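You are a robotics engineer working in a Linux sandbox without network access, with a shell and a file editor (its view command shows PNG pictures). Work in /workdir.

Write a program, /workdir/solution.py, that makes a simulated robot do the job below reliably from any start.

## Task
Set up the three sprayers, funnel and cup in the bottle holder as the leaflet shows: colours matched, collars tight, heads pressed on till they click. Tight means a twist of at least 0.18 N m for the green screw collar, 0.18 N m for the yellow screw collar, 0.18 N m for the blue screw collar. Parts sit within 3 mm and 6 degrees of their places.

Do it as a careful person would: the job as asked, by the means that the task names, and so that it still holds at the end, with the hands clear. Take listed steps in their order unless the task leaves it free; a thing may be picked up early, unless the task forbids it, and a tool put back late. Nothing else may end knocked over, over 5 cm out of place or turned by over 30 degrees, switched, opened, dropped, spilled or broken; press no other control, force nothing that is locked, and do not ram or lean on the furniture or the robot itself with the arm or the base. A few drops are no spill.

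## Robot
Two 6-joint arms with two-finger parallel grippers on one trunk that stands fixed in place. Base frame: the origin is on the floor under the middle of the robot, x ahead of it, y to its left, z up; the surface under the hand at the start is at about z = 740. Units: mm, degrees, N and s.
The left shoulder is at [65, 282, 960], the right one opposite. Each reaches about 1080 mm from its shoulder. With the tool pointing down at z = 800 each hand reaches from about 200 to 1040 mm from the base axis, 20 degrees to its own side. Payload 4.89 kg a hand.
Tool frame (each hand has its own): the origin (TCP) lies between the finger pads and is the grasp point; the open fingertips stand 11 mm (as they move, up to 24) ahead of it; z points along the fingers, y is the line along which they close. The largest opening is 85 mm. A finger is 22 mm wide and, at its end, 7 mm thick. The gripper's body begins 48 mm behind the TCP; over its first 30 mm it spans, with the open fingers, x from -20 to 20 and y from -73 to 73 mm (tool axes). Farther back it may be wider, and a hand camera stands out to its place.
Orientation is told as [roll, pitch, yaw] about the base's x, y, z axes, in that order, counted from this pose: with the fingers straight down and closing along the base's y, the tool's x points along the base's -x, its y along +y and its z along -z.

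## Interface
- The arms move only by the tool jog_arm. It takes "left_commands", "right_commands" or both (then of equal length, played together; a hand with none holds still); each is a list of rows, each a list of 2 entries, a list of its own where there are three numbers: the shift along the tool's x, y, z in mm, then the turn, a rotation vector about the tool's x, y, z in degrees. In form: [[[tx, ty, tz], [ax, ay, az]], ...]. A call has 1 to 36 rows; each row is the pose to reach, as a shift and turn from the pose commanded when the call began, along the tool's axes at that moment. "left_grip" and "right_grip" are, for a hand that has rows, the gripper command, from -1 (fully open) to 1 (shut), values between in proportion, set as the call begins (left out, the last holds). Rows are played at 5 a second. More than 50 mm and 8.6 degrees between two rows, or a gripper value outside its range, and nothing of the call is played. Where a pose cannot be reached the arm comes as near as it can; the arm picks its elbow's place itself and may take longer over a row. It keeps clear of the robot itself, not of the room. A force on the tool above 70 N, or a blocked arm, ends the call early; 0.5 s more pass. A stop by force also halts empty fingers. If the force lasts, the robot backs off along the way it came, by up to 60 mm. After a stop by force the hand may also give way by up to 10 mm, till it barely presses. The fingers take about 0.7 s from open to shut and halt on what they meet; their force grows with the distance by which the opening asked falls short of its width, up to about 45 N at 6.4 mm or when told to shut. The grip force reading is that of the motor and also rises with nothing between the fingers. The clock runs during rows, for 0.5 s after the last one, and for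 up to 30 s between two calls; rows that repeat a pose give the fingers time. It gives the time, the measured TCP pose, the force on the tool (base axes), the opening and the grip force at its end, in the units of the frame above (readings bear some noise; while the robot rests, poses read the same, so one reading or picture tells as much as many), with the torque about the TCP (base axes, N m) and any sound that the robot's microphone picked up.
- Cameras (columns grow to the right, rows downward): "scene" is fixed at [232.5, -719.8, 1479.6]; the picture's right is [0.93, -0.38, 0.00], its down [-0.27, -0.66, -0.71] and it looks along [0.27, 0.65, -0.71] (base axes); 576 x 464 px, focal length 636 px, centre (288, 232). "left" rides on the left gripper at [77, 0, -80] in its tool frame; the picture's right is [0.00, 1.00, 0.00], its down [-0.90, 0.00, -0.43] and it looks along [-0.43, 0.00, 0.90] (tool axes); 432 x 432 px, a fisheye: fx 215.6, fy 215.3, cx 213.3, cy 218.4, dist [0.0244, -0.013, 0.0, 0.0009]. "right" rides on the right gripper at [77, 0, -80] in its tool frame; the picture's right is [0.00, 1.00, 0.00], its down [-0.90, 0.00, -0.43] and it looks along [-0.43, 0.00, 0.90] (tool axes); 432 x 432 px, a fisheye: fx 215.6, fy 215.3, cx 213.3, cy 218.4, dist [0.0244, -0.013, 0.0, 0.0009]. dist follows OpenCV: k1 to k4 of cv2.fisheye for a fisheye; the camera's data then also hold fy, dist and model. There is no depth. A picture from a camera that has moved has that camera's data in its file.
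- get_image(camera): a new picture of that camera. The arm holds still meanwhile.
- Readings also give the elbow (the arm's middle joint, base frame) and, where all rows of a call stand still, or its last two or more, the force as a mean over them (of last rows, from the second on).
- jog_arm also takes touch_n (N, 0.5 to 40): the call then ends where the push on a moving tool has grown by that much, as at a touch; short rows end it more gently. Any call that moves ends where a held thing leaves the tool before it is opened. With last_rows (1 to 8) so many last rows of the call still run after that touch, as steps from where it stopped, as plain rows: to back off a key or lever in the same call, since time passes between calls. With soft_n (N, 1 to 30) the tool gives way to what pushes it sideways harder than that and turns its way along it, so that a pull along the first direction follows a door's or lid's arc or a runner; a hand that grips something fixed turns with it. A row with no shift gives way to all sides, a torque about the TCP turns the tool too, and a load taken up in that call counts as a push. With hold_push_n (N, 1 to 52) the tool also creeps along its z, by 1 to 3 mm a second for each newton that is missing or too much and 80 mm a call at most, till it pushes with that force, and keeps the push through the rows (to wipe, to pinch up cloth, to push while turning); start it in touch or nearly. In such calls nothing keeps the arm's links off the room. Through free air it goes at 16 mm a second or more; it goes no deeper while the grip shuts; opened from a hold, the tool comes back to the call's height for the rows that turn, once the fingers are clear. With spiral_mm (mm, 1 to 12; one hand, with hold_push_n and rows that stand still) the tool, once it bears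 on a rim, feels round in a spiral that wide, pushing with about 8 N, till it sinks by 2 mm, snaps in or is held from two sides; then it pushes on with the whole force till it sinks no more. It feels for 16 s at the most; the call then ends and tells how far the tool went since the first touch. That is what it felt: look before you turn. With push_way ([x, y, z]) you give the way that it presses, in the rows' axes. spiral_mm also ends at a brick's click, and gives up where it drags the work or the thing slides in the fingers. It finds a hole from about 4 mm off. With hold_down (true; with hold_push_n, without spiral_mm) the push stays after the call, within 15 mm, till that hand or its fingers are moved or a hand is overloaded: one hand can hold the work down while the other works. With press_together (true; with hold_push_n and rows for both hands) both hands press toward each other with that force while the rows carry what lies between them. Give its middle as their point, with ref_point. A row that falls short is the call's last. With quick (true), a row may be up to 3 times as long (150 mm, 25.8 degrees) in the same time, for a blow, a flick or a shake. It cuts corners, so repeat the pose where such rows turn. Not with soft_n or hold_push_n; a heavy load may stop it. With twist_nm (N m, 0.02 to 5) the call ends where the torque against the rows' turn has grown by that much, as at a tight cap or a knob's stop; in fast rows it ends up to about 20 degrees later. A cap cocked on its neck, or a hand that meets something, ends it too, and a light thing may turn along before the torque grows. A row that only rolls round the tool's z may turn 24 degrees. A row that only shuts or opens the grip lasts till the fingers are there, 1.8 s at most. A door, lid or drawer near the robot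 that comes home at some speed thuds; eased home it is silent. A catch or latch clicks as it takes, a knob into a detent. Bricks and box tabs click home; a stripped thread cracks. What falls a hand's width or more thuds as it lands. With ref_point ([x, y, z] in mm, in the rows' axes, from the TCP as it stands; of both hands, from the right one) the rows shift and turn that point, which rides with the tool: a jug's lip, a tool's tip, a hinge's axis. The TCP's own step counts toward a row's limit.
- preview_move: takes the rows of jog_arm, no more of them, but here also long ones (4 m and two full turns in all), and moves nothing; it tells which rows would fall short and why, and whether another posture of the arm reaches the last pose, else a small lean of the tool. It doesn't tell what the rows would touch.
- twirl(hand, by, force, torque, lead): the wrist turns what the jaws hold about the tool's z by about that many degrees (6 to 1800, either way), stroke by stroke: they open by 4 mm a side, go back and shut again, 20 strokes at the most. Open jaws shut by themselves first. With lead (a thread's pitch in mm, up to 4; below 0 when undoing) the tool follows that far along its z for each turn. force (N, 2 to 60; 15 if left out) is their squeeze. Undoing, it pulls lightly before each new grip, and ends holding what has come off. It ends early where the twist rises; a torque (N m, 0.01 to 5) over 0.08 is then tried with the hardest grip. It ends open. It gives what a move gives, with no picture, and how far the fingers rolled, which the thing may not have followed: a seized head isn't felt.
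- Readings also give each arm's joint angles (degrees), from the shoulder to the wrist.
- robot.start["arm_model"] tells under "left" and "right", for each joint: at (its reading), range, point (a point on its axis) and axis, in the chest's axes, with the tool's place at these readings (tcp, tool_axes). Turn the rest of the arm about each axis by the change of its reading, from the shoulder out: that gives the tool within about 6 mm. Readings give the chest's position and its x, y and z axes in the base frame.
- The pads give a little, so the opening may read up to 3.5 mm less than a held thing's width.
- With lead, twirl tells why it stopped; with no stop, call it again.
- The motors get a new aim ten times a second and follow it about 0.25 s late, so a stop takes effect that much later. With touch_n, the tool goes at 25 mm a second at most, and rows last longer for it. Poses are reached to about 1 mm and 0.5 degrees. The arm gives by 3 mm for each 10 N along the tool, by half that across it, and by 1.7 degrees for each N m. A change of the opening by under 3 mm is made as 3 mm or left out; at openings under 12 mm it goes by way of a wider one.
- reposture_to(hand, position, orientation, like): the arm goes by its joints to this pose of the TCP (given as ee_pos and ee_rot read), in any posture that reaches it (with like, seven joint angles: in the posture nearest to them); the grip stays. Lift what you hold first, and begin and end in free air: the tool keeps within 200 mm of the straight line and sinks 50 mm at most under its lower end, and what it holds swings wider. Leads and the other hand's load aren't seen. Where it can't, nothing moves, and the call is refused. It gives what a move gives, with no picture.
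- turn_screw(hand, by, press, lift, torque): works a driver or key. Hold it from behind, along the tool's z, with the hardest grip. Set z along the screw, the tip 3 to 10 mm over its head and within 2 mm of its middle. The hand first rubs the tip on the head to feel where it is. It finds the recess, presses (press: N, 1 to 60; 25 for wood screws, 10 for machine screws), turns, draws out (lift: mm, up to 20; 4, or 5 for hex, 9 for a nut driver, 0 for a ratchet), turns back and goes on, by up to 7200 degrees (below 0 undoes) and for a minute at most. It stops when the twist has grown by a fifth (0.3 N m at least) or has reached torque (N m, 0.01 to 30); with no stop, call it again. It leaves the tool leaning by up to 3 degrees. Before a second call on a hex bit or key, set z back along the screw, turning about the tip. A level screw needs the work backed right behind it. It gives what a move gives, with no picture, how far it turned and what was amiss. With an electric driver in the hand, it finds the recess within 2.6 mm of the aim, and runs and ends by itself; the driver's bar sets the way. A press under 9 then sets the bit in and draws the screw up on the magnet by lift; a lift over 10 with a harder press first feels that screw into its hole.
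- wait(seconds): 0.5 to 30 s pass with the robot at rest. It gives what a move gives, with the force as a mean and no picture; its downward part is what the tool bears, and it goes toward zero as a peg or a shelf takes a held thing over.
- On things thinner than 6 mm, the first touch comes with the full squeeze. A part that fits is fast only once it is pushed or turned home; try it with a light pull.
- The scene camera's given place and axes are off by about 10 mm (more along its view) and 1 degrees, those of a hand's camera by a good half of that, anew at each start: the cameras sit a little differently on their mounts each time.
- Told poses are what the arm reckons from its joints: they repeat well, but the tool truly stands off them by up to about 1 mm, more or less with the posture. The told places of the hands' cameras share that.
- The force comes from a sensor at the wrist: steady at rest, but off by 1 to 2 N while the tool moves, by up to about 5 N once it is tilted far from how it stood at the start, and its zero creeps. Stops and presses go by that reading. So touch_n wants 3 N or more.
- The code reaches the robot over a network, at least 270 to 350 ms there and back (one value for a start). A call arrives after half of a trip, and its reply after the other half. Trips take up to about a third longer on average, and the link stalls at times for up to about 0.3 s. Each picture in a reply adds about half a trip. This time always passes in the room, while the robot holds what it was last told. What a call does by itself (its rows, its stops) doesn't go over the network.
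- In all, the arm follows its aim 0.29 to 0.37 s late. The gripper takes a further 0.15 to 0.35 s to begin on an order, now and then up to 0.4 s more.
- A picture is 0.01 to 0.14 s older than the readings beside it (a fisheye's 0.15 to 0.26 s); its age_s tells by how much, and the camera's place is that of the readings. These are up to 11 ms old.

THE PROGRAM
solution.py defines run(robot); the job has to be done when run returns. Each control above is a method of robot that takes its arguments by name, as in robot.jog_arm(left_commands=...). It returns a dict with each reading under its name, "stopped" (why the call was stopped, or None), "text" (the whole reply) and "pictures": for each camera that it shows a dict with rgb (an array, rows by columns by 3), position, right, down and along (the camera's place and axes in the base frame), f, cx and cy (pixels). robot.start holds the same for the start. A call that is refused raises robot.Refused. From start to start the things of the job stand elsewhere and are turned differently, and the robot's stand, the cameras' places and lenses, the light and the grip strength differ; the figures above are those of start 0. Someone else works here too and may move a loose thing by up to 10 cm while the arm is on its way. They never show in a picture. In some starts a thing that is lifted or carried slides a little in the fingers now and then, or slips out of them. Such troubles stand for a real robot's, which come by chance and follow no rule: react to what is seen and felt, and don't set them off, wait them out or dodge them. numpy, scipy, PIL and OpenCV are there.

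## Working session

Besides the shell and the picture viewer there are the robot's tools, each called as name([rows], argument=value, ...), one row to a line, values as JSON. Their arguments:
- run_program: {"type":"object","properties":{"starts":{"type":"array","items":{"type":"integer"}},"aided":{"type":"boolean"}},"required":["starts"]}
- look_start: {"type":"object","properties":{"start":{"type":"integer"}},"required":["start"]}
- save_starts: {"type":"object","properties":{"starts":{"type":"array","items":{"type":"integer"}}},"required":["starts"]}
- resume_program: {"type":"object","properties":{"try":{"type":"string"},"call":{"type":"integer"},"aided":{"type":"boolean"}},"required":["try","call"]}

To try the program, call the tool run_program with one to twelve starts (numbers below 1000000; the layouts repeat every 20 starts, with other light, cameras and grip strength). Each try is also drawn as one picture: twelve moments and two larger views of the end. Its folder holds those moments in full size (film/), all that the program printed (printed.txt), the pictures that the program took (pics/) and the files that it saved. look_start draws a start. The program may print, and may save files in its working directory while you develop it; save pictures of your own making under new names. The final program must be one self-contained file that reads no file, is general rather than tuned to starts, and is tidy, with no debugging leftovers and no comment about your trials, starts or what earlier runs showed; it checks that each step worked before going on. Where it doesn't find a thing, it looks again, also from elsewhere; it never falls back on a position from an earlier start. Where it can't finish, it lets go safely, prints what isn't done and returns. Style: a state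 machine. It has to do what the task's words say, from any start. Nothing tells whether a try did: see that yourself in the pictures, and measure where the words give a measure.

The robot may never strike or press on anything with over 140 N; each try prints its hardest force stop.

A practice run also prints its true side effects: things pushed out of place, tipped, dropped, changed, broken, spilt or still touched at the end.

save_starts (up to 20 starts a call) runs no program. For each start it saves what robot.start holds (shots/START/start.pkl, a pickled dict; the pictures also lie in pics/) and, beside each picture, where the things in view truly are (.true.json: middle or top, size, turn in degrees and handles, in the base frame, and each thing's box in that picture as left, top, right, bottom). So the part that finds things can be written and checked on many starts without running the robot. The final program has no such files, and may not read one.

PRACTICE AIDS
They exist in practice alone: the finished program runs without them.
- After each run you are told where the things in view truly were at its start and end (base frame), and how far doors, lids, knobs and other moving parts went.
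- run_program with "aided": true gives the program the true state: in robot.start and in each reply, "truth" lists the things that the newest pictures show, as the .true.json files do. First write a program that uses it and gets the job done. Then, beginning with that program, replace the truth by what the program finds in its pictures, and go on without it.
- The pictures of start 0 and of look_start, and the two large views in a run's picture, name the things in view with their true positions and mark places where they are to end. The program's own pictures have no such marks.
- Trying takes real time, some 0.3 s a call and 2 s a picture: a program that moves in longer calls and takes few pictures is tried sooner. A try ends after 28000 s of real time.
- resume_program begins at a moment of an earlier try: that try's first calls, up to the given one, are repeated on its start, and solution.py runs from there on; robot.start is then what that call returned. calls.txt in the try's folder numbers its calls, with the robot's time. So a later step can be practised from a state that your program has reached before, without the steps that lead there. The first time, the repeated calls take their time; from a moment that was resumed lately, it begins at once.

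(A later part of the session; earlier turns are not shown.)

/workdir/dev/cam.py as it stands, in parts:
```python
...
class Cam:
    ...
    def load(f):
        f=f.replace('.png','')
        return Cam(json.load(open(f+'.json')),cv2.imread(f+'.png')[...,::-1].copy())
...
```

View /workdir/v/a.png

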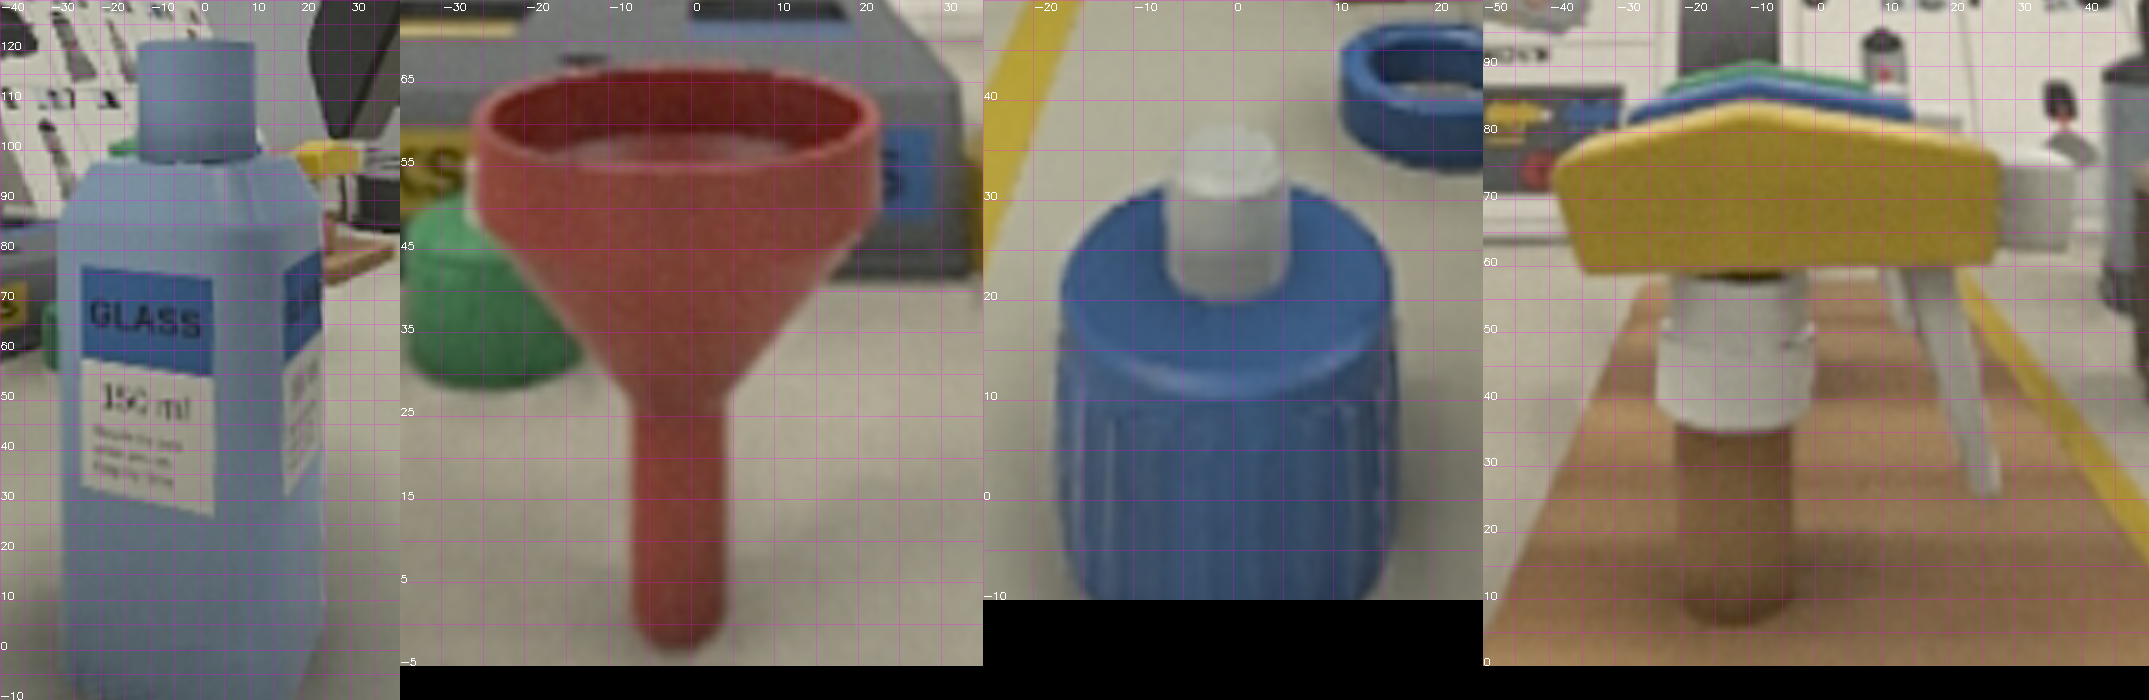

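```bash
cd /workdir; ls dev dev/src; cat dev/build.sh; cat dev/src/*.py
```

```text
dev:
base.py
build.sh
cam.py
data.py
geo.py
lib.py
mont.py
src

dev/src:
00_head.py
10_geometry.py
20_shapes.py
30_vision.py
#!/bin/bash
cd /workdir; cat dev/src/*.py > dev/lib.py
"""Sets up three sprayers, a funnel and a cup in the bottle holder, in the order of the leaflet."""

import functools
import itertools
from dataclasses import dataclass, field
from enum import Enum, auto

import cv2
import numpy as np
from scipy import ndimage
from scipy.spatial import ConvexHull
from scipy.spatial.transform import Rotation


# ---------------------------------------------------------------- geometry

X, Y, Z = np.eye(3)


def unit(vectors):
    return vectors / (np.linalg.norm(vectors, axis=-1, keepdims=True) + 1e-12)


def turn(vector):
    """Rotation matrix of a rotation vector in degrees."""
    return Rotation.from_rotvec(np.asarray(vector, float), degrees=True).as_matrix()


def turn_vector(rotation):
    return Rotation.from_matrix(rotation).as_rotvec(degrees=True)


def frame(origin=(0, 0, 0), rotation=np.eye(3)):
    pose = np.eye(4)
    pose[:3, :3], pose[:3, 3] = rotation, origin
    return pose


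def invert(pose):
    return frame(-pose[:3, :3].T @ pose[:3, 3], pose[:3, :3].T)


def apply(pose, points):
    return np.asarray(points, float) @ pose[:3, :3].T + pose[:3, 3]


def shifted(pose, shift):
    return frame(pose[:3, 3] + shift, pose[:3, :3])


def wrap(angle, period=360.0):
    return (angle + period / 2) % period - period / 2


def heading(vector):
    return np.degrees(np.arctan2(vector[1], vector[0]))


def angle_between(a, b):
    return np.degrees(np.arctan2(np.linalg.norm(np.cross(a, b)), np.dot(a, b)))


def swing(a, b):
    """The least rotation that takes direction a to direction b."""
    return turn(unit(np.cross(a, b)) * angle_between(a, b))


def blend(start, end, share):
    """The pose that lies this share of the way from start to end."""
    rotation = turn(share * turn_vector(end[:3, :3] @ start[:3, :3].T)) @ start[:3, :3]
    return frame(start[:3, 3] + share * (end[:3, 3] - start[:3, 3]), rotation)


def circle(radius, z, centre=(0, 0), count=28):
    """Corners of the polygon that keeps closest to a level circle."""
    a = np.arange(count) * 2 * np.pi / count
    radius = radius * (1 + (np.pi / count) ** 2 / 3)
    return np.column_stack([centre[0] + radius * np.cos(a), centre[1] + radius * np.sin(a), np.full(count, z)])


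def rounded(half_x, half_y, radius, z, centre=(0, 0)):
    """Corners of a level rectangle with rounded corners."""
    points = []
    for quarter, (sx, sy) in enumerate([(1, 1), (-1, 1), (-1, -1), (1, -1)]):
        for a in (quarter + np.linspace(0, 1, 4)) * np.pi / 2:
            points.append([centre[0] + sx * (half_x - radius) + radius * np.cos(a),
                           centre[1] + sy * (half_y - radius) + radius * np.sin(a), z])
    return np.array(points)


def box(xs, ys, zs):
    return np.array(list(itertools.product(xs, ys, zs)), float)


def lathe(*profile, centre=(0, 0), count=28):
    """Corners of a round solid, from (radius, height) pairs."""
    return np.vstack([circle(radius, z, centre, count) for radius, z in profile])


def extrude(profile, half_y):
    """Corners of a prism along y, from (x, z) pairs."""
    return np.array([[x, y, z] for x, z in profile for y in (-half_y, half_y)], float)


def points_along(starts, ends, spacing):
    """Evenly spaced points on a list of segments, with the index of each point's segment."""
    lengths = np.linalg.norm(ends - starts, axis=1)
    reach = np.cumsum(lengths)
    at = np.arange(spacing / 2, reach[-1] if len(reach) else 0, spacing)
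    index = np.searchsorted(reach, at)
    share = 1 - (reach[index] - at) / lengths[index]
    return starts[index] + share[:, None] * (ends - starts)[index], index


class Shape:
    """A rigid body made of coloured convex solids, with flat marks (holes, stripes) on upward faces."""

    def __init__(self, solids, marks=()):
        self.corners = [np.asarray(corners, float) for corners, _ in solids]
        self.colours = np.array([colour for _, colour in solids])
        self.marks = list(marks)
        hulls = [ConvexHull(corners) for corners in self.corners]
        planes = [hull.equations[np.unique(hull.equations.round(4), axis=0, return_index=True)[1]]
                  for hull in hulls]
        most = max(map(len, planes))
        self.planes = np.array([p[np.arange(most) % len(p)] for p in planes], np.float32)
        edges = [(hull.points[np.delete(hull.simplices[face], k)], hull.equations[[face, other]], colour)
                 for hull, colour in zip(hulls, self.colours)
                 for face, others in enumerate(hull.neighbors) for k, other in enumerate(others)
                 if face < other and hull.equations[face, :3] @ hull.equations[other, :3] < 0.99999]
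        self.edge_ends, self.edge_faces, self.edge_colours = (np.array(column) for column in zip(*edges))
        self.points = np.vstack(self.corners)
        self.centre = (self.points.min(axis=0) + self.points.max(axis=0)) / 2
        self.radius = np.linalg.norm(self.points - self.centre, axis=1).max()

    def cast(self, origins, rays, grow=0.0):
        """How far each ray goes till it meets the body (inf if never), and the colour that it meets."""
        rays = np.asarray(rays, np.float32)
        normals = self.planes[..., :3].reshape(-1, 3).T
        size = (-1,) + self.planes.shape[:2]
        height = (np.asarray(origins, np.float32) @ normals).reshape(size) + self.planes[..., 3] - np.float32(grow)
        slope = (rays @ normals).reshape(size)
        slope[np.abs(slope) < 1e-7] = 1e-7
        crossing = -height / slope
        enter = np.where(slope < 0, crossing, -np.inf).max(axis=2)
        leave = np.where(slope > 0, crossing, np.inf).min(axis=2)
        enter[(enter >= leave) | (leave < 0)] = np.inf
        return enter.min(axis=1), self.colours[enter.argmin(axis=1)]

    def gap(self, points):
        """A lower bound on each point's distance from the body, below zero inside it."""
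        heights = np.asarray(points, np.float32) @ self.planes[..., :3].reshape(-1, 3).T
        return (heights.reshape((-1,) + self.planes.shape[:2]) + self.planes[..., 3]).max(axis=2).min(axis=1)

    def outline(self, eye, spacing):
        """The colour edges that show from eye: points, outward normals across the view, inside colours."""
        front = self.edge_faces[..., :3] @ eye + self.edge_faces[..., 3] > 0
        rim = front[:, 0] != front[:, 1]
        starts, ends = self.edge_ends[rim, 0], self.edge_ends[rim, 1]
        outward, colours = self.edge_faces[rim, :, :3].sum(axis=1), self.edge_colours[rim]
        painted = np.zeros(len(starts), bool)
        for corners, colour in self.marks:
            if eye[2] > corners[0, 2] + 0.2 * np.linalg.norm(eye - corners[0]):
                following = np.roll(corners, -1, axis=0)
                starts, ends = np.vstack([starts, corners]), np.vstack([ends, following])
                outward = np.vstack([outward, np.cross(following - corners, Z)])
                colours = np.append(colours, [colour] * len(corners))
                painted = np.append(painted, [True] * len(corners))
        points, index = points_along(starts, ends, spacing)
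        normals = unit(np.cross((ends - starts)[index], points - eye))
        normals *= np.sign(np.sum(normals * outward[index], axis=1))[:, None]
        depth, behind = self.cast(eye, unit(points + 0.4 * normals - eye))
        hidden = depth < np.linalg.norm(points - eye, axis=1) - 2.5
        merged = np.isfinite(depth) & (behind == colours[index]) & ~painted[index]
        keep = ~hidden & ~merged
        return points[keep], normals[keep], colours[index][keep]


# ---------------------------------------------------------------- the things and the hand (mm)

GREEN, YELLOW, BLUE, RED, WOOD, WHITE, GREY, DARK = range(8)
COLOUR_NAMES = {GREEN: "green", YELLOW: "yellow", BLUE: "blue"}

TABLE = 740.0
HOLDER_TOP, POCKET_FLOOR = 40.0, 6.0
POCKETS = {GREEN: (30.0, 90.0), YELLOW: (30.0, 0.0), BLUE: (30.0, -90.0)}
CUP_HOLE, FUNNEL_HOLE = (-37.0, 45.0), (-37.0, -45.0)

HOLDER = Shape(
    [(np.vstack([rounded(66, 128, 7, 0), rounded(66, 128, 7, HOLDER_TOP)]), GREY)],
    [(rounded(22.5, 22.5, 3.5, HOLDER_TOP, at), DARK) for at in POCKETS.values()]
    + [(rounded(5.75, 22.4, 0.1, HOLDER_TOP, (x - 31.5, y)), colour) for colour, (x, y) in POCKETS.items()]
    + [(circle(18.1, HOLDER_TOP, CUP_HOLE), DARK), (circle(6.0, HOLDER_TOP, FUNNEL_HOLE), DARK)])


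def finger_reach(opening):
    """How far the fingertips stand ahead of the tool's origin at this opening."""
    return np.sqrt(57.5 ** 2 - (opening / 2 - 5.65) ** 2) - 33.0


@functools.lru_cache(maxsize=None)
def hand_shape(opening):
    """The gripper with its camera and wrist, in the tool frame."""
    tip, pad = finger_reach(opening), opening / 2
    knuckle = 68.0 + 5.0 * (opening / 85.0) ** 2
    solids = [box((-20, 20), (-25, 25), (-48, -100)), box((-20, 20), (-43, 43), (-70, -100)),
              lathe((40, -97), (40, -215), count=12),
              box((64, 102), (-15, 15), (-82, -118)), box((35, 70), (-10, 10), (-100, -128)),
              box((-58, -30), (-16, 16), (-80, -122))]
    for side in (np.array([1, 1, 1]), np.array([1, -1, 1])):
        solids += [
            side * np.vstack([box((-11, 11), (pad, pad + 7), (tip,)),
                              box((-11, 11), (pad, pad + 14), (tip - 9, tip - 40))]),
            side * np.vstack([box((-14, 14), (pad, pad + 18), (tip - 37,)),
                              box((-14, 14), (pad, pad + 34), (tip - 45, tip - 54))]),
            side * np.vstack([box((-20, 20), (pad - 1, pad + 14), (tip - 44,)), box((-20, 20), (6, 21), (-82,))]),
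            side * np.vstack([box((-10, 10), (pad + 18, pad + 34), (tip - 48,)),
                              box((-10, 10), (40, knuckle), (-72, -93))])]
    return Shape([(corners, DARK) for corners in solids])


# ---------------------------------------------------------------- cameras

CAMERA_MOUNT = frame((77, 0, -80), np.array([[0, -0.90328, -0.42905], [1, 0, 0], [0, -0.42905, 0.90328]]))
HUES = {GREEN: (205, 24), YELLOW: (279, 11), BLUE: (127, 22), RED: (353, 18), WOOD: (313, 14)}


def ramp(value, low, high):
    return np.clip((value - low) / (high - low), 0, 1)


def log_colour(rgb):
    """Red and blue against green, and brightness, as logarithms."""
    red, green, blue = np.moveaxis(np.log(np.maximum(rgb, 0) + 4.0), -1, 0)
    return np.stack([red - green, blue - green, (red + green + blue) / 3], axis=-1)


def colour_shares(tone):
    """How much each tone, taken against the table's, looks like each colour (last axis, 0 to 1)."""
    red, blue, light = np.moveaxis(tone, -1, 0)
    red, blue = red + 0.02, blue - 0.04
    hue, chroma = np.degrees(np.arctan2(blue, red)), np.hypot(red, blue)
    vivid = ramp(chroma, 0.14, 0.30) * ramp(light, -2.6, -2.1)
    shares = [vivid * ramp(np.abs(wrap(hue - middle)), width + 8, width) for middle, width in HUES.values()]
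    pale = ramp(chroma, 0.26, 0.14)
    shares.append(pale * np.maximum(ramp(light, 0.05, 0.25), ramp(blue, -0.02, 0.03) * ramp(light, -0.4, -0.15)))
    shares.append(pale * ramp(light, -0.2, -0.4) * ramp(light, -1.3, -1.0))
    shares.append(ramp(light, -0.9, -1.3))
    return np.stack(shares, axis=-1).astype(np.float32)


@dataclass
class Camera:
    """What has been learnt about one hand's camera."""
    correction: np.ndarray = field(default_factory=frame)
    table_tint: np.ndarray = field(default_factory=lambda: np.zeros(2))
    margin: float = 7.0


class View:
    """One picture from a hand's fisheye camera."""

    def __init__(self, picture, camera, opening):
        self.camera, self.opening = camera, int(round(opening))
        self.rgb = np.ascontiguousarray(picture["rgb"])
        u, _, vt = np.linalg.svd(np.column_stack([picture["right"], picture["down"], picture["along"]]))
        self.told = frame(picture["position"], u @ vt)
        self.tool = self.told @ invert(CAMERA_MOUNT)
        self.focal = np.array([picture["f"], picture["fy"]])
        self.middle = np.array([picture["cx"], picture["cy"]])
        self.distortion = np.append(np.asarray(picture["dist"])[::-1], 1.0)

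    @property
    def pose(self):
        return self.told @ self.camera.correction

    @property
    def eye(self):
        return self.pose[:3, 3]

    def project(self, points):
        local = apply(invert(self.pose), points)
        across = np.hypot(local[..., 0], local[..., 1]) + 1e-9
        angle = np.arctan2(across, local[..., 2])
        bent = angle * np.polyval(self.distortion, np.minimum(angle, 1.5) ** 2)
        return (self.middle + self.focal * local[..., :2] * (bent / across)[..., None]).astype(np.float32)

    def in_frame(self, pixels):
        size = np.array(self.rgb.shape[1::-1])
        inside = np.all((pixels > 3) & (pixels < size - 4), axis=-1)
        return inside & (np.linalg.norm((pixels - self.middle) / self.focal, axis=-1) < 1.03)

    def past_hand(self, points):
        """Which points the hand itself does not hide."""
        to_tool = invert(self.tool)
        eye, local = apply(to_tool, self.eye), apply(to_tool, points)
        rays = unit(local - eye)
        depth, _ = hand_shape(self.opening).cast(eye + 45 * rays, rays, self.camera.margin)
        return depth + 45 > np.linalg.norm(local - eye, axis=1)

    def sample(self, image, pixels):
        return cv2.remap(image, pixels, None, cv2.INTER_LINEAR, borderMode=cv2.BORDER_REPLICATE)

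    def image(self):
        return self.rgb.astype(np.float32)

    def table_light(self):
        tone = log_colour(cv2.blur(self.image, (5, 5))[::4, ::4])
        alike = np.linalg.norm(tone[..., :2] - self.camera.table_tint, axis=-1) < 0.05
        light = tone[alike & (tone[..., 2] > 3.8), 2]
        return np.median(light) if len(light) > 50 else np.percentile(tone[..., 2], 85)

    def tone(self, rgb):
        return log_colour(rgb) - np.append(self.camera.table_tint, self.table_light).astype(np.float32)


@dataclass
class Thing:
    name: str
    shape: Shape
    pose: np.ndarray = None

    @property
    def middle(self):
        return apply(self.pose, self.shape.centre)

    def blocks(self, eye, points):
        """Which points this thing hides from eye."""
        rays, to_here = unit(points - eye), self.middle - eye
        near = np.linalg.norm(np.cross(rays, to_here), axis=1) < self.shape.radius + 1
        if near.any():
            depth, _ = self.shape.cast(apply(invert(self.pose), eye), rays[near] @ self.pose[:3, :3], 0.7)
            near[near] = depth < np.linalg.norm(points[near] - eye, axis=1) - 3
        return near


@dataclass
class Edges:
    """Outline points of a model, and how far out along their normals the picture has an edge."""
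    points: np.ndarray
    normals: np.ndarray
    offsets: np.ndarray
    strengths: np.ndarray
    pixel: np.ndarray

    def weights(self, reach):
        miss = self.offsets / self.pixel / max(0.25 * reach, 0.5)
        return self.strengths / (1 + miss ** 2) ** 2 / (0.6 * self.pixel) ** 2

    def slopes(self, pivot):
        """How the offsets follow a shift (mm) and a turn about pivot (degrees)."""
        return np.hstack([self.normals, np.radians(np.cross(self.points - pivot, self.normals))])

    def hits(self):
        return ramp(self.strengths, 0.05, 0.4) * ramp(np.abs(self.offsets / self.pixel), 1.5, 0.7)


def find_edges(view, shape, pose, reach, others=()):
    """Searches the picture for the shape's outline, up to reach pixels from where it is expected."""
    eye = view.eye
    spacing = np.linalg.norm(apply(pose, shape.centre) - eye) / view.focal[0] * max(1.5, shape.radius / 30)
    points, normals, colours = shape.outline(apply(invert(pose), eye), spacing)
    points, normals = apply(pose, points), normals @ pose[:3, :3].T
    keep = view.in_frame(view.project(points))
    if keep.any():
        keep[keep] = view.past_hand(points[keep])
    for thing in others:
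        keep &= ~thing.blocks(eye, points)
    points, normals, colours = points[keep], normals[keep], colours[keep]
    pixel = np.linalg.norm(points - eye, axis=1) / view.focal[0]
    if not len(points):
        return Edges(points, normals, pixel, pixel, pixel)

    steps = np.arange(-reach - 2, reach + 2.1, 0.5)
    probes = points[:, None] + normals[:, None] * (pixel[:, None] * steps)[..., None]
    rgb = ndimage.gaussian_filter1d(view.sample(view.image, view.project(probes)), 1.0, axis=1, mode="nearest")
    tone, rows = view.tone(rgb), np.arange(len(points))
    share = colour_shares(tone)[rows, :, colours]
    share = np.where(colours[:, None] == DARK, -2.0 * tone[..., 2], share)
    whiteness = 2.5 * tone[..., 2] - 3.0 * np.hypot(tone[..., 0] + 0.03, tone[..., 1] - 0.08)
    share = np.where(colours[:, None] == WHITE, whiteness, share)
    change = np.linalg.norm(rgb[:, 4:-2] - rgb[:, 2:-4], axis=2)
    fitting = np.clip(share[:, :-8] - share[:, 8:], 0, 1)
    peak = (change[:, 1:-1] >= change[:, :-2]) & (change[:, 1:-1] >= change[:, 2:])
    strength = peak * fitting * ramp(change[:, 1:-1], 1.5, 10) 
    best = np.argmax(strength * change[:, 1:-1] ** 0.3 * np.exp(-0.5 * (steps[4:-4] / reach) ** 2), axis=1)
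    before, at, after = (change[rows, best + k] for k in range(3))
    fine = np.clip(0.5 * (before - after) / np.minimum(before - 2 * at + after, -1e-6), -0.5, 0.5)
    return Edges(points, normals, (steps[4 + best] + 0.5 * fine) * pixel, strength[rows, best], pixel)
```

```bash
cd /workdir; cat dev/base.py dev/data.py dev/geo.py dev/mont.py; cat solution.py | tail -60
```

```text
import numpy as np, cv2, pickle, time
from scipy.spatial.transform import Rotation as Rot
R0=np.diag([-1.,1.,-1.])
def rpy(r,p,y): return Rot.from_euler('xyz',[r,p,y],degrees=True).as_matrix()@R0
class Bot:
    def __init__(s,robot):
        s.r=robot; s.last=robot.start; s.n=0
        s.cmd={h:(np.array(s.last[h+'_ee_pos'],float),rpy(*s.last[h+'_ee_rot'])) for h in('left','right')}
    def pose(s,h): return np.array(s.last[h+'_ee_pos'],float),rpy(*s.last[h+'_ee_rot'])
    def show(s,h,tag=''):
        l=s.last
        print(tag,'t',l['time'],h,l[h+'_ee_pos'],l[h+'_ee_rot'],'F',l[h+'_contact_force'],'T',l[h+'_torque'],'op',l[h+'_opening'],l[h+'_gripper_force'],'stop',l['stopped'],list(l.get('pictures',{})))
    def move(s,h,p,R=None,grip=None,step=40,ang=8,hold=0,**kw):
        p0,Ra=s.pose(h)
        p=np.array(p,float); R=Ra if R is None else R
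        d=Ra.T@(p-p0); rv=Rot.from_matrix(Ra.T@R).as_rotvec(degrees=True)
        n=int(max(1,np.ceil(np.linalg.norm(d)/step),np.ceil(np.linalg.norm(rv)/ang)))
        if n+hold>36:
            f=30/n
            s.move(h,p0+(p-p0)*f,Ra@Rot.from_rotvec(rv*f,degrees=True).as_matrix(),grip,step,ang,0,**kw)
            return s.move(h,p,R,None,step,ang,hold,**kw)
        rows=[[list(d*k/n),list(rv*k/n)] for k in range(1,n+1)]
        rows+=[rows[-1]]*hold
        a={h+'_commands':rows}
        if grip is not None: a[h+'_grip']=grip
        s.last=s.r.jog_arm(**a,**kw)
        return s.last
    def pic(s,c,name):
        r=s.r.get_image(camera=c)
        p=r['pictures'][c]
        pickle.dump({k:v for k,v in r.items()},open(name+'.pkl','wb'))
        cv2.imwrite(name+'.png',p['rgb'][...,::-1])
        return r
import glob,pickle,numpy as np
def rundir(s): return glob.glob(f'/workdir/runs/00[56]_start{s}')[0]+'/'
def pics(s,pre):
    out=[]
    for f in sorted(glob.glob(rundir(s)+pre+'*.pkl')):
        r=pickle.load(open(f,'rb')); (h,p),=r['pictures'].items(); out.append((h,p))
    return out
def start(s): return pickle.load(open(rundir(s)+'start.pkl','rb'))
def truth(s):
    T={}
    for t in start(s)['truth']: T.setdefault(t['name'],[]).append(t)
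    return T
import sys,glob; sys.path.insert(0,'/workdir/dev')
from lib import *
import lib,pickle
from mont import mont
np.set_printoptions(precision=2,suppress=True,linewidth=160)
def LV(f,cams,op=85):
    r=pickle.load(open(f if f.endswith('pkl') else f+'.pkl','rb')); (h,p),=r['pictures'].items(); return View(p,cams[h],op)
def draw(view,items,s=3,crop=None,rot=False):
    im=cv2.resize(view.rgb[...,::-1],None,fx=s,fy=s,interpolation=cv2.INTER_CUBIC)
    im=np.clip((im/255.)**.8*255,0,255).astype(np.uint8); allp=[]
    for it in items:
        if isinstance(it,Edges):
            if not len(it.points): continue
            for p,q,w in zip(view.project(it.points),view.project(it.points+it.normals*it.offsets[:,None]),it.hits()):
                allp.append(p); cv2.circle(im,tuple(int(x) for x in (p+.5)*s),1,(255,0,255) if w>.5 else (0,0,255),-1)
        else:
            sh,T=it; pts,_,_=sh.outline(apply(invert(T),view.eye),2.0)
            for p in view.project(apply(T,pts)): allp.append(p); cv2.circle(im,tuple(int(x) for x in (p+.5)*s),1,(255,0,255),-1)
    if crop and allp:
        c=((np.min(allp,0)+np.max(allp,0))/2+.5)*s; im=cv2.getRectSubPix(im,(crop,crop),tuple(float(round(x))+.5 for x in c))
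    return cv2.rotate(im,cv2.ROTATE_180) if rot else im
def calib(views,cams,H,reaches=(8,8,4,4,2,2,2),shape=None,freez=False):
    cl=list(cams.values())
    for reach in reaches:
        n=6+6*len(cl); A=np.diag([0,0,.01 if freez else 1e4,1e5,1e5,0]+([1/25.]*3+[1/.5]*3)*len(cl))+1e-9*np.eye(n); b=np.zeros(n); E=[]
        for v in views:
            e=find_edges(v,shape or HOLDER,H,reach); E.append(e)
            J=np.zeros((len(e.points),n)); J[:,:6]=e.slopes(H[:3,3]); k=6+6*[i for i,c in enumerate(cl) if c is v.camera][0]
            s=e.slopes(v.eye); R=v.pose[:3,:3]; J[:,k:k+6]=-np.hstack([s[:,:3]@R,s[:,3:]@R])
            w=e.weights(reach); A+=J.T@(J*w[:,None]); b+=J.T@(w*e.offsets)
        d=np.linalg.solve(A,b); H=frame(H[:3,3]+d[:3],turn(d[3:6])@H[:3,:3])
        for i,c in enumerate(cl): c.correction=c.correction@frame(d[6+6*i:9+6*i],turn(d[9+6*i:12+6*i]))
    for c in cl: c.margin=2.
    return H,E
def tint(views):
    for cam in {id(v.camera):v.camera for v in views}.values():
        t=np.vstack([log_colour(cv2.blur(v.image,(5,5))[30:200:4,100:330:4]).reshape(-1,3) for v in views if v.camera is cam])
        t=t[t[:,2]>np.percentile(t[:,2],50)]; cam.table_tint=np.median(t[:,:2],0)
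def start0():
    cams={'left':Camera(),'right':Camera()}
    V=[LV(f,cams) for f in sorted(glob.glob('/workdir/runs/004_start0/cal_*.pkl'))]; tint(V)
    H,E=calib(V,cams,frame([650,-3,740]))
    return cams,V,H,E
import sys, cv2, numpy as np
def mont(files, out, cols=2, s=1.0, crop=None):
    ims=[]
    for f in files:
        im=cv2.imread(f) if isinstance(f,str) else f
        if crop: im=im[crop[1]:crop[3],crop[0]:crop[2]]
        im=cv2.resize(im,None,fx=s,fy=s,interpolation=cv2.INTER_CUBIC if s>=1 else cv2.INTER_AREA)
        if isinstance(f,str):
            cv2.putText(im,'/'.join(f.split('/')[-3:]).replace('/pics',''),(3,12),cv2.FONT_HERSHEY_SIMPLEX,0.4,(255,0,255),1)
        ims.append(im)
    h=max(i.shape[0] for i in ims); w=max(i.shape[1] for i in ims)
    rows=(len(ims)+cols-1)//cols
    M=np.zeros((rows*h,cols*w,3),np.uint8)
    for k,i in enumerate(ims):
        r,c=divmod(k,cols); M[r*h:r*h+i.shape[0],c*w:c*w+i.shape[1]]=i
    cv2.imwrite(out,M)
if __name__=='__main__':
    import argparse
    a=argparse.ArgumentParser(); a.add_argument('out'); a.add_argument('files',nargs='+'); a.add_argument('-c',type=int,default=2); a.add_argument('-s',type=float,default=1); a.add_argument('--crop',type=int,nargs=4)
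    a=a.parse_args(); mont(a.files,a.out,a.c,a.s,a.crop)
import numpy as np, cv2, pickle, time
from scipy.spatial.transform import Rotation as Rot
R0=np.diag([-1.,1.,-1.])
def rpy(r,p,y): return Rot.from_euler('xyz',[r,p,y],degrees=True).as_matrix()@R0
class Bot:
    def __init__(s,robot):
        s.r=robot; s.last=robot.start; s.n=0
        s.cmd={h:(np.array(s.last[h+'_ee_pos'],float),rpy(*s.last[h+'_ee_rot'])) for h in('left','right')}
    def pose(s,h): return np.array(s.last[h+'_ee_pos'],float),rpy(*s.last[h+'_ee_rot'])
    def show(s,h,tag=''):
        l=s.last
        print(tag,'t',l['time'],h,l[h+'_ee_pos'],l[h+'_ee_rot'],'F',l[h+'_contact_force'],'T',l[h+'_torque'],'op',l[h+'_opening'],l[h+'_gripper_force'],'stop',l['stopped'],list(l.get('pictures',{})))
    def move(s,h,p,R=None,grip=None,step=40,ang=8,hold=0,**kw):
        p0,Ra=s.pose(h)
        p=np.array(p,float); R=Ra if R is None else R
        d=Ra.T@(p-p0); rv=Rot.from_matrix(Ra.T@R).as_rotvec(degrees=True)
        n=int(max(1,np.ceil(np.linalg.norm(d)/step),np.ceil(np.linalg.norm(rv)/ang)))
        if n+hold>36:
            f=30/n
            s.move(h,p0+(p-p0)*f,Ra@Rot.from_rotvec(rv*f,degrees=True).as_matrix(),grip,step,ang,0,**kw)
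            return s.move(h,p,R,None,step,ang,hold,**kw)
        rows=[[list(d*k/n),list(rv*k/n)] for k in range(1,n+1)]
        rows+=[rows[-1]]*hold
        a={h+'_commands':rows}
        if grip is not None: a[h+'_grip']=grip
        s.last=s.r.jog_arm(**a,**kw)
        return s.last
    def pic(s,c,name):
        r=s.r.get_image(camera=c)
        p=r['pictures'][c]
        pickle.dump({k:v for k,v in r.items()},open(name+'.pkl','wb'))
        cv2.imwrite(name+'.png',p['rgb'][...,::-1])
        return r
def run(robot):
    b=Bot(robot)
    b.move('right',[560,-200,1080],rpy(0,0,0))
    Rl=rpy(0,-65,-90)
    b.move('left',[560,230,1120],rpy(0,0,-90))
    b.move('left',np.array([560,80,1130])-Rl@np.array([77,0,-80]),Rl); b.show('left')
    b.pic('left','a0')
    b.move('right',[560,-200,1080],rpy(0,0,-90)); b.show('right'); b.pic('left','a1'); pickle.dump(b.last,open('a1r.pkl','wb'))
    b.move('right',[560,-200,1080],rpy(0,0,-90),grip=0); b.show('right'); b.pic('left','a2'); pickle.dump(b.last,open('a2r.pkl','wb'))
    b.move('right',[560,-200,1080],rpy(0,0,0)); b.show('right'); b.pic('left','a3'); pickle.dump(b.last,open('a3r.pkl','wb'))
    b.move('right',[560,-200,1080],rpy(0,0,90),grip=0.5); b.show('right'); b.pic('left','a4'); pickle.dump(b.last,open('a4r.pkl','wb'))
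```

View /workdir/start0/pics/000_scene.png

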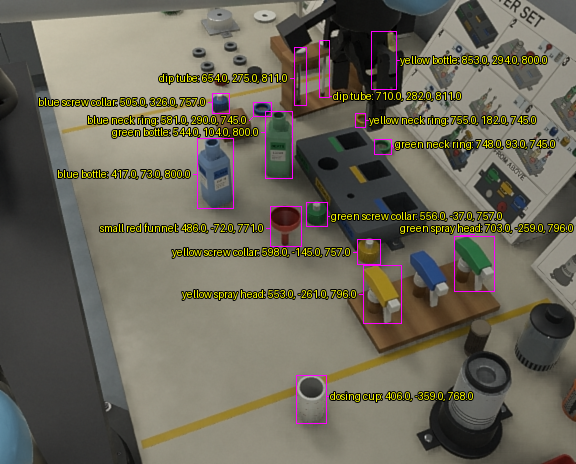

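```bash
cd /workdir; ls runs runs/003_start0; python3 -c "
import pickle,json
import glob
for t in json.load(open(glob.glob('shots/0/pics/*scene*.true.json')[0])) if True else []: print(t)
" | head -40
```

```text
runs:
002_start0
003_start0
004_start0
005_start20
005_start21
005_start22
005_start23
005_start24
005_start25
005_start26
005_start27
005_start28
005_start29
006_start30
006_start31
006_start32
006_start33
006_start34
006_start35
006_start36
006_start37
006_start38
006_start39
007_start0

runs/003_start0:
c0.pkl
c0.png
c1.pkl
c1.png
c2.pkl
c2.png
calls.txt
f0.pkl
f0.png
f1.pkl
f1.png
f2.pkl
f2.png
film
film.png
h0.pkl
h0.png
h1.pkl
h1.png
h2.pkl
h2.png
l0.pkl
l0.png
l1.pkl
l1.png
l2.pkl
l2.png
l3.pkl
l3.png
l4.pkl
l4.png
l5.pkl
l5.png
l6.pkl
l6.png
l7.pkl
l7.png
l8.pkl
l8.png
p2.pkl
p2.png
p3.pkl
p3.png
p4.pkl
p4.png
p5.pkl
p5.png
p6.pkl
p6.png
p7.pkl
p7.png
p8.pkl
p8.png
p9.pkl
p9.png
pics
printed.txt
s0.pkl
s0.png
s1.pkl
s1.png
solution.py
time_s
things
```

```bash
cd /workdir; ls shots/0 shots/0/pics start0 start0/pics; python3 -c "
import json,glob
seen={}
for f in glob.glob('shots/0/**/*.true.json',recursive=True):
    d=json.load(open(f))
    d=d if isinstance(d,list) else d.get('things',d)
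    for t in d:
        seen[(t['name'],str(t.get('middle')))]=t
for t in seen.values(): print({k:v for k,v in t.items() if k!='box'})
"; cat runs/003_start0/things 2>/dev/null | head -30; ls runs/003_start0/things
```

```text
shots/0:
pics
start.pkl

shots/0/pics:
000_left.json
000_left.png
000_left.true.json
000_right.json
000_right.png
000_right.true.json
000_scene.json
000_scene.png
000_scene.true.json

start0:
pics

start0/pics:
000_left.json
000_left.png
000_right.json
000_right.png
000_scene.json
000_scene.png
{'name': 'green bottle', 'centre': [544.0, 104.0, 800.0], 'size': [44.0, 44.0, 121.0], 'yaw': -115.0, 'tilt': 0, 'foot_top_z': [740.0, 861.0]}
{'name': 'green neck ring', 'centre': [748.0, 93.0, 745.0], 'size': [35.0, 35.0, 10.0], 'yaw': 78.0, 'tilt': 0, 'foot_top_z': [740.0, 750.0]}
{'name': 'dip tube', 'centre': [767.0, 290.0, 811.0], 'size': [24.0, 24.0, 122.0], 'yaw': -83.0, 'tilt': 0, 'foot_top_z': [750.0, 872.0]}
{'name': 'yellow bottle', 'centre': [853.0, 294.0, 800.0], 'size': [44.0, 44.0, 121.0], 'yaw': 60.0, 'tilt': 0, 'foot_top_z': [740.0, 861.0]}
{'name': 'yellow neck ring', 'centre': [755.0, 182.0, 745.0], 'size': [35.0, 35.0, 10.0], 'yaw': 42.0, 'tilt': 0, 'foot_top_z': [740.0, 750.0]}
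{'name': 'blue bottle', 'centre': [417.0, 73.0, 800.0], 'size': [44.0, 44.0, 121.0], 'yaw': 102.0, 'tilt': 0, 'foot_top_z': [740.0, 861.0]}
{'name': 'blue neck ring', 'centre': [581.0, 290.0, 745.0], 'size': [35.0, 35.0, 10.0], 'yaw': 31.0, 'tilt': 0, 'foot_top_z': [740.0, 750.0]}
{'name': 'dosing cup', 'centre': [406.0, -359.0, 768.0], 'size': [35.0, 35.0, 56.0], 'yaw': -149.0, 'tilt': 0, 'foot_top_z': [740.0, 796.0]}
{'name': 'small red funnel', 'centre': [486.0, -72.0, 771.0], 'size': [48.0, 48.0, 62.0], 'yaw': -116.0, 'tilt': 0, 'foot_top_z': [740.0, 802.0]}
{'name': 'green screw collar', 'centre': [556.0, -37.0, 757.0], 'size': [33.0, 33.0, 35.0], 'yaw': 171.0, 'tilt': 0, 'foot_top_z': [740.0, 775.0]}
{'name': 'green spray head', 'centre': [703.0, -259.0, 796.0], 'size': [75.0, 23.0, 56.0], 'yaw': -89.0, 'tilt': 3, 'foot_top_z': [766.0, 826.0]}
{'name': 'yellow screw collar', 'centre': [598.0, -145.0, 757.0], 'size': [33.0, 33.0, 35.0], 'yaw': 112.0, 'tilt': 0, 'foot_top_z': [740.0, 775.0]}
{'name': 'yellow spray head', 'centre': [553.0, -261.0, 796.0], 'size': [75.0, 23.0, 56.0], 'yaw': -89.0, 'tilt': 3, 'foot_top_z': [766.0, 826.0]}
{'name': 'blue screw collar', 'centre': [505.0, 326.0, 757.0], 'size': [33.0, 33.0, 35.0], 'yaw': -35.0, 'tilt': 0, 'foot_top_z': [740.0, 775.0]}ls: cannot access 'runs/003_start0/things': No such file or directory
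```

```bash
cd /workdir; python3 dev/mont.py v/m.png runs/003_start0/{l7,f1,l8,s1,s0,l3}.png -c 3 -s 1.3
```

```text
(no output)
```

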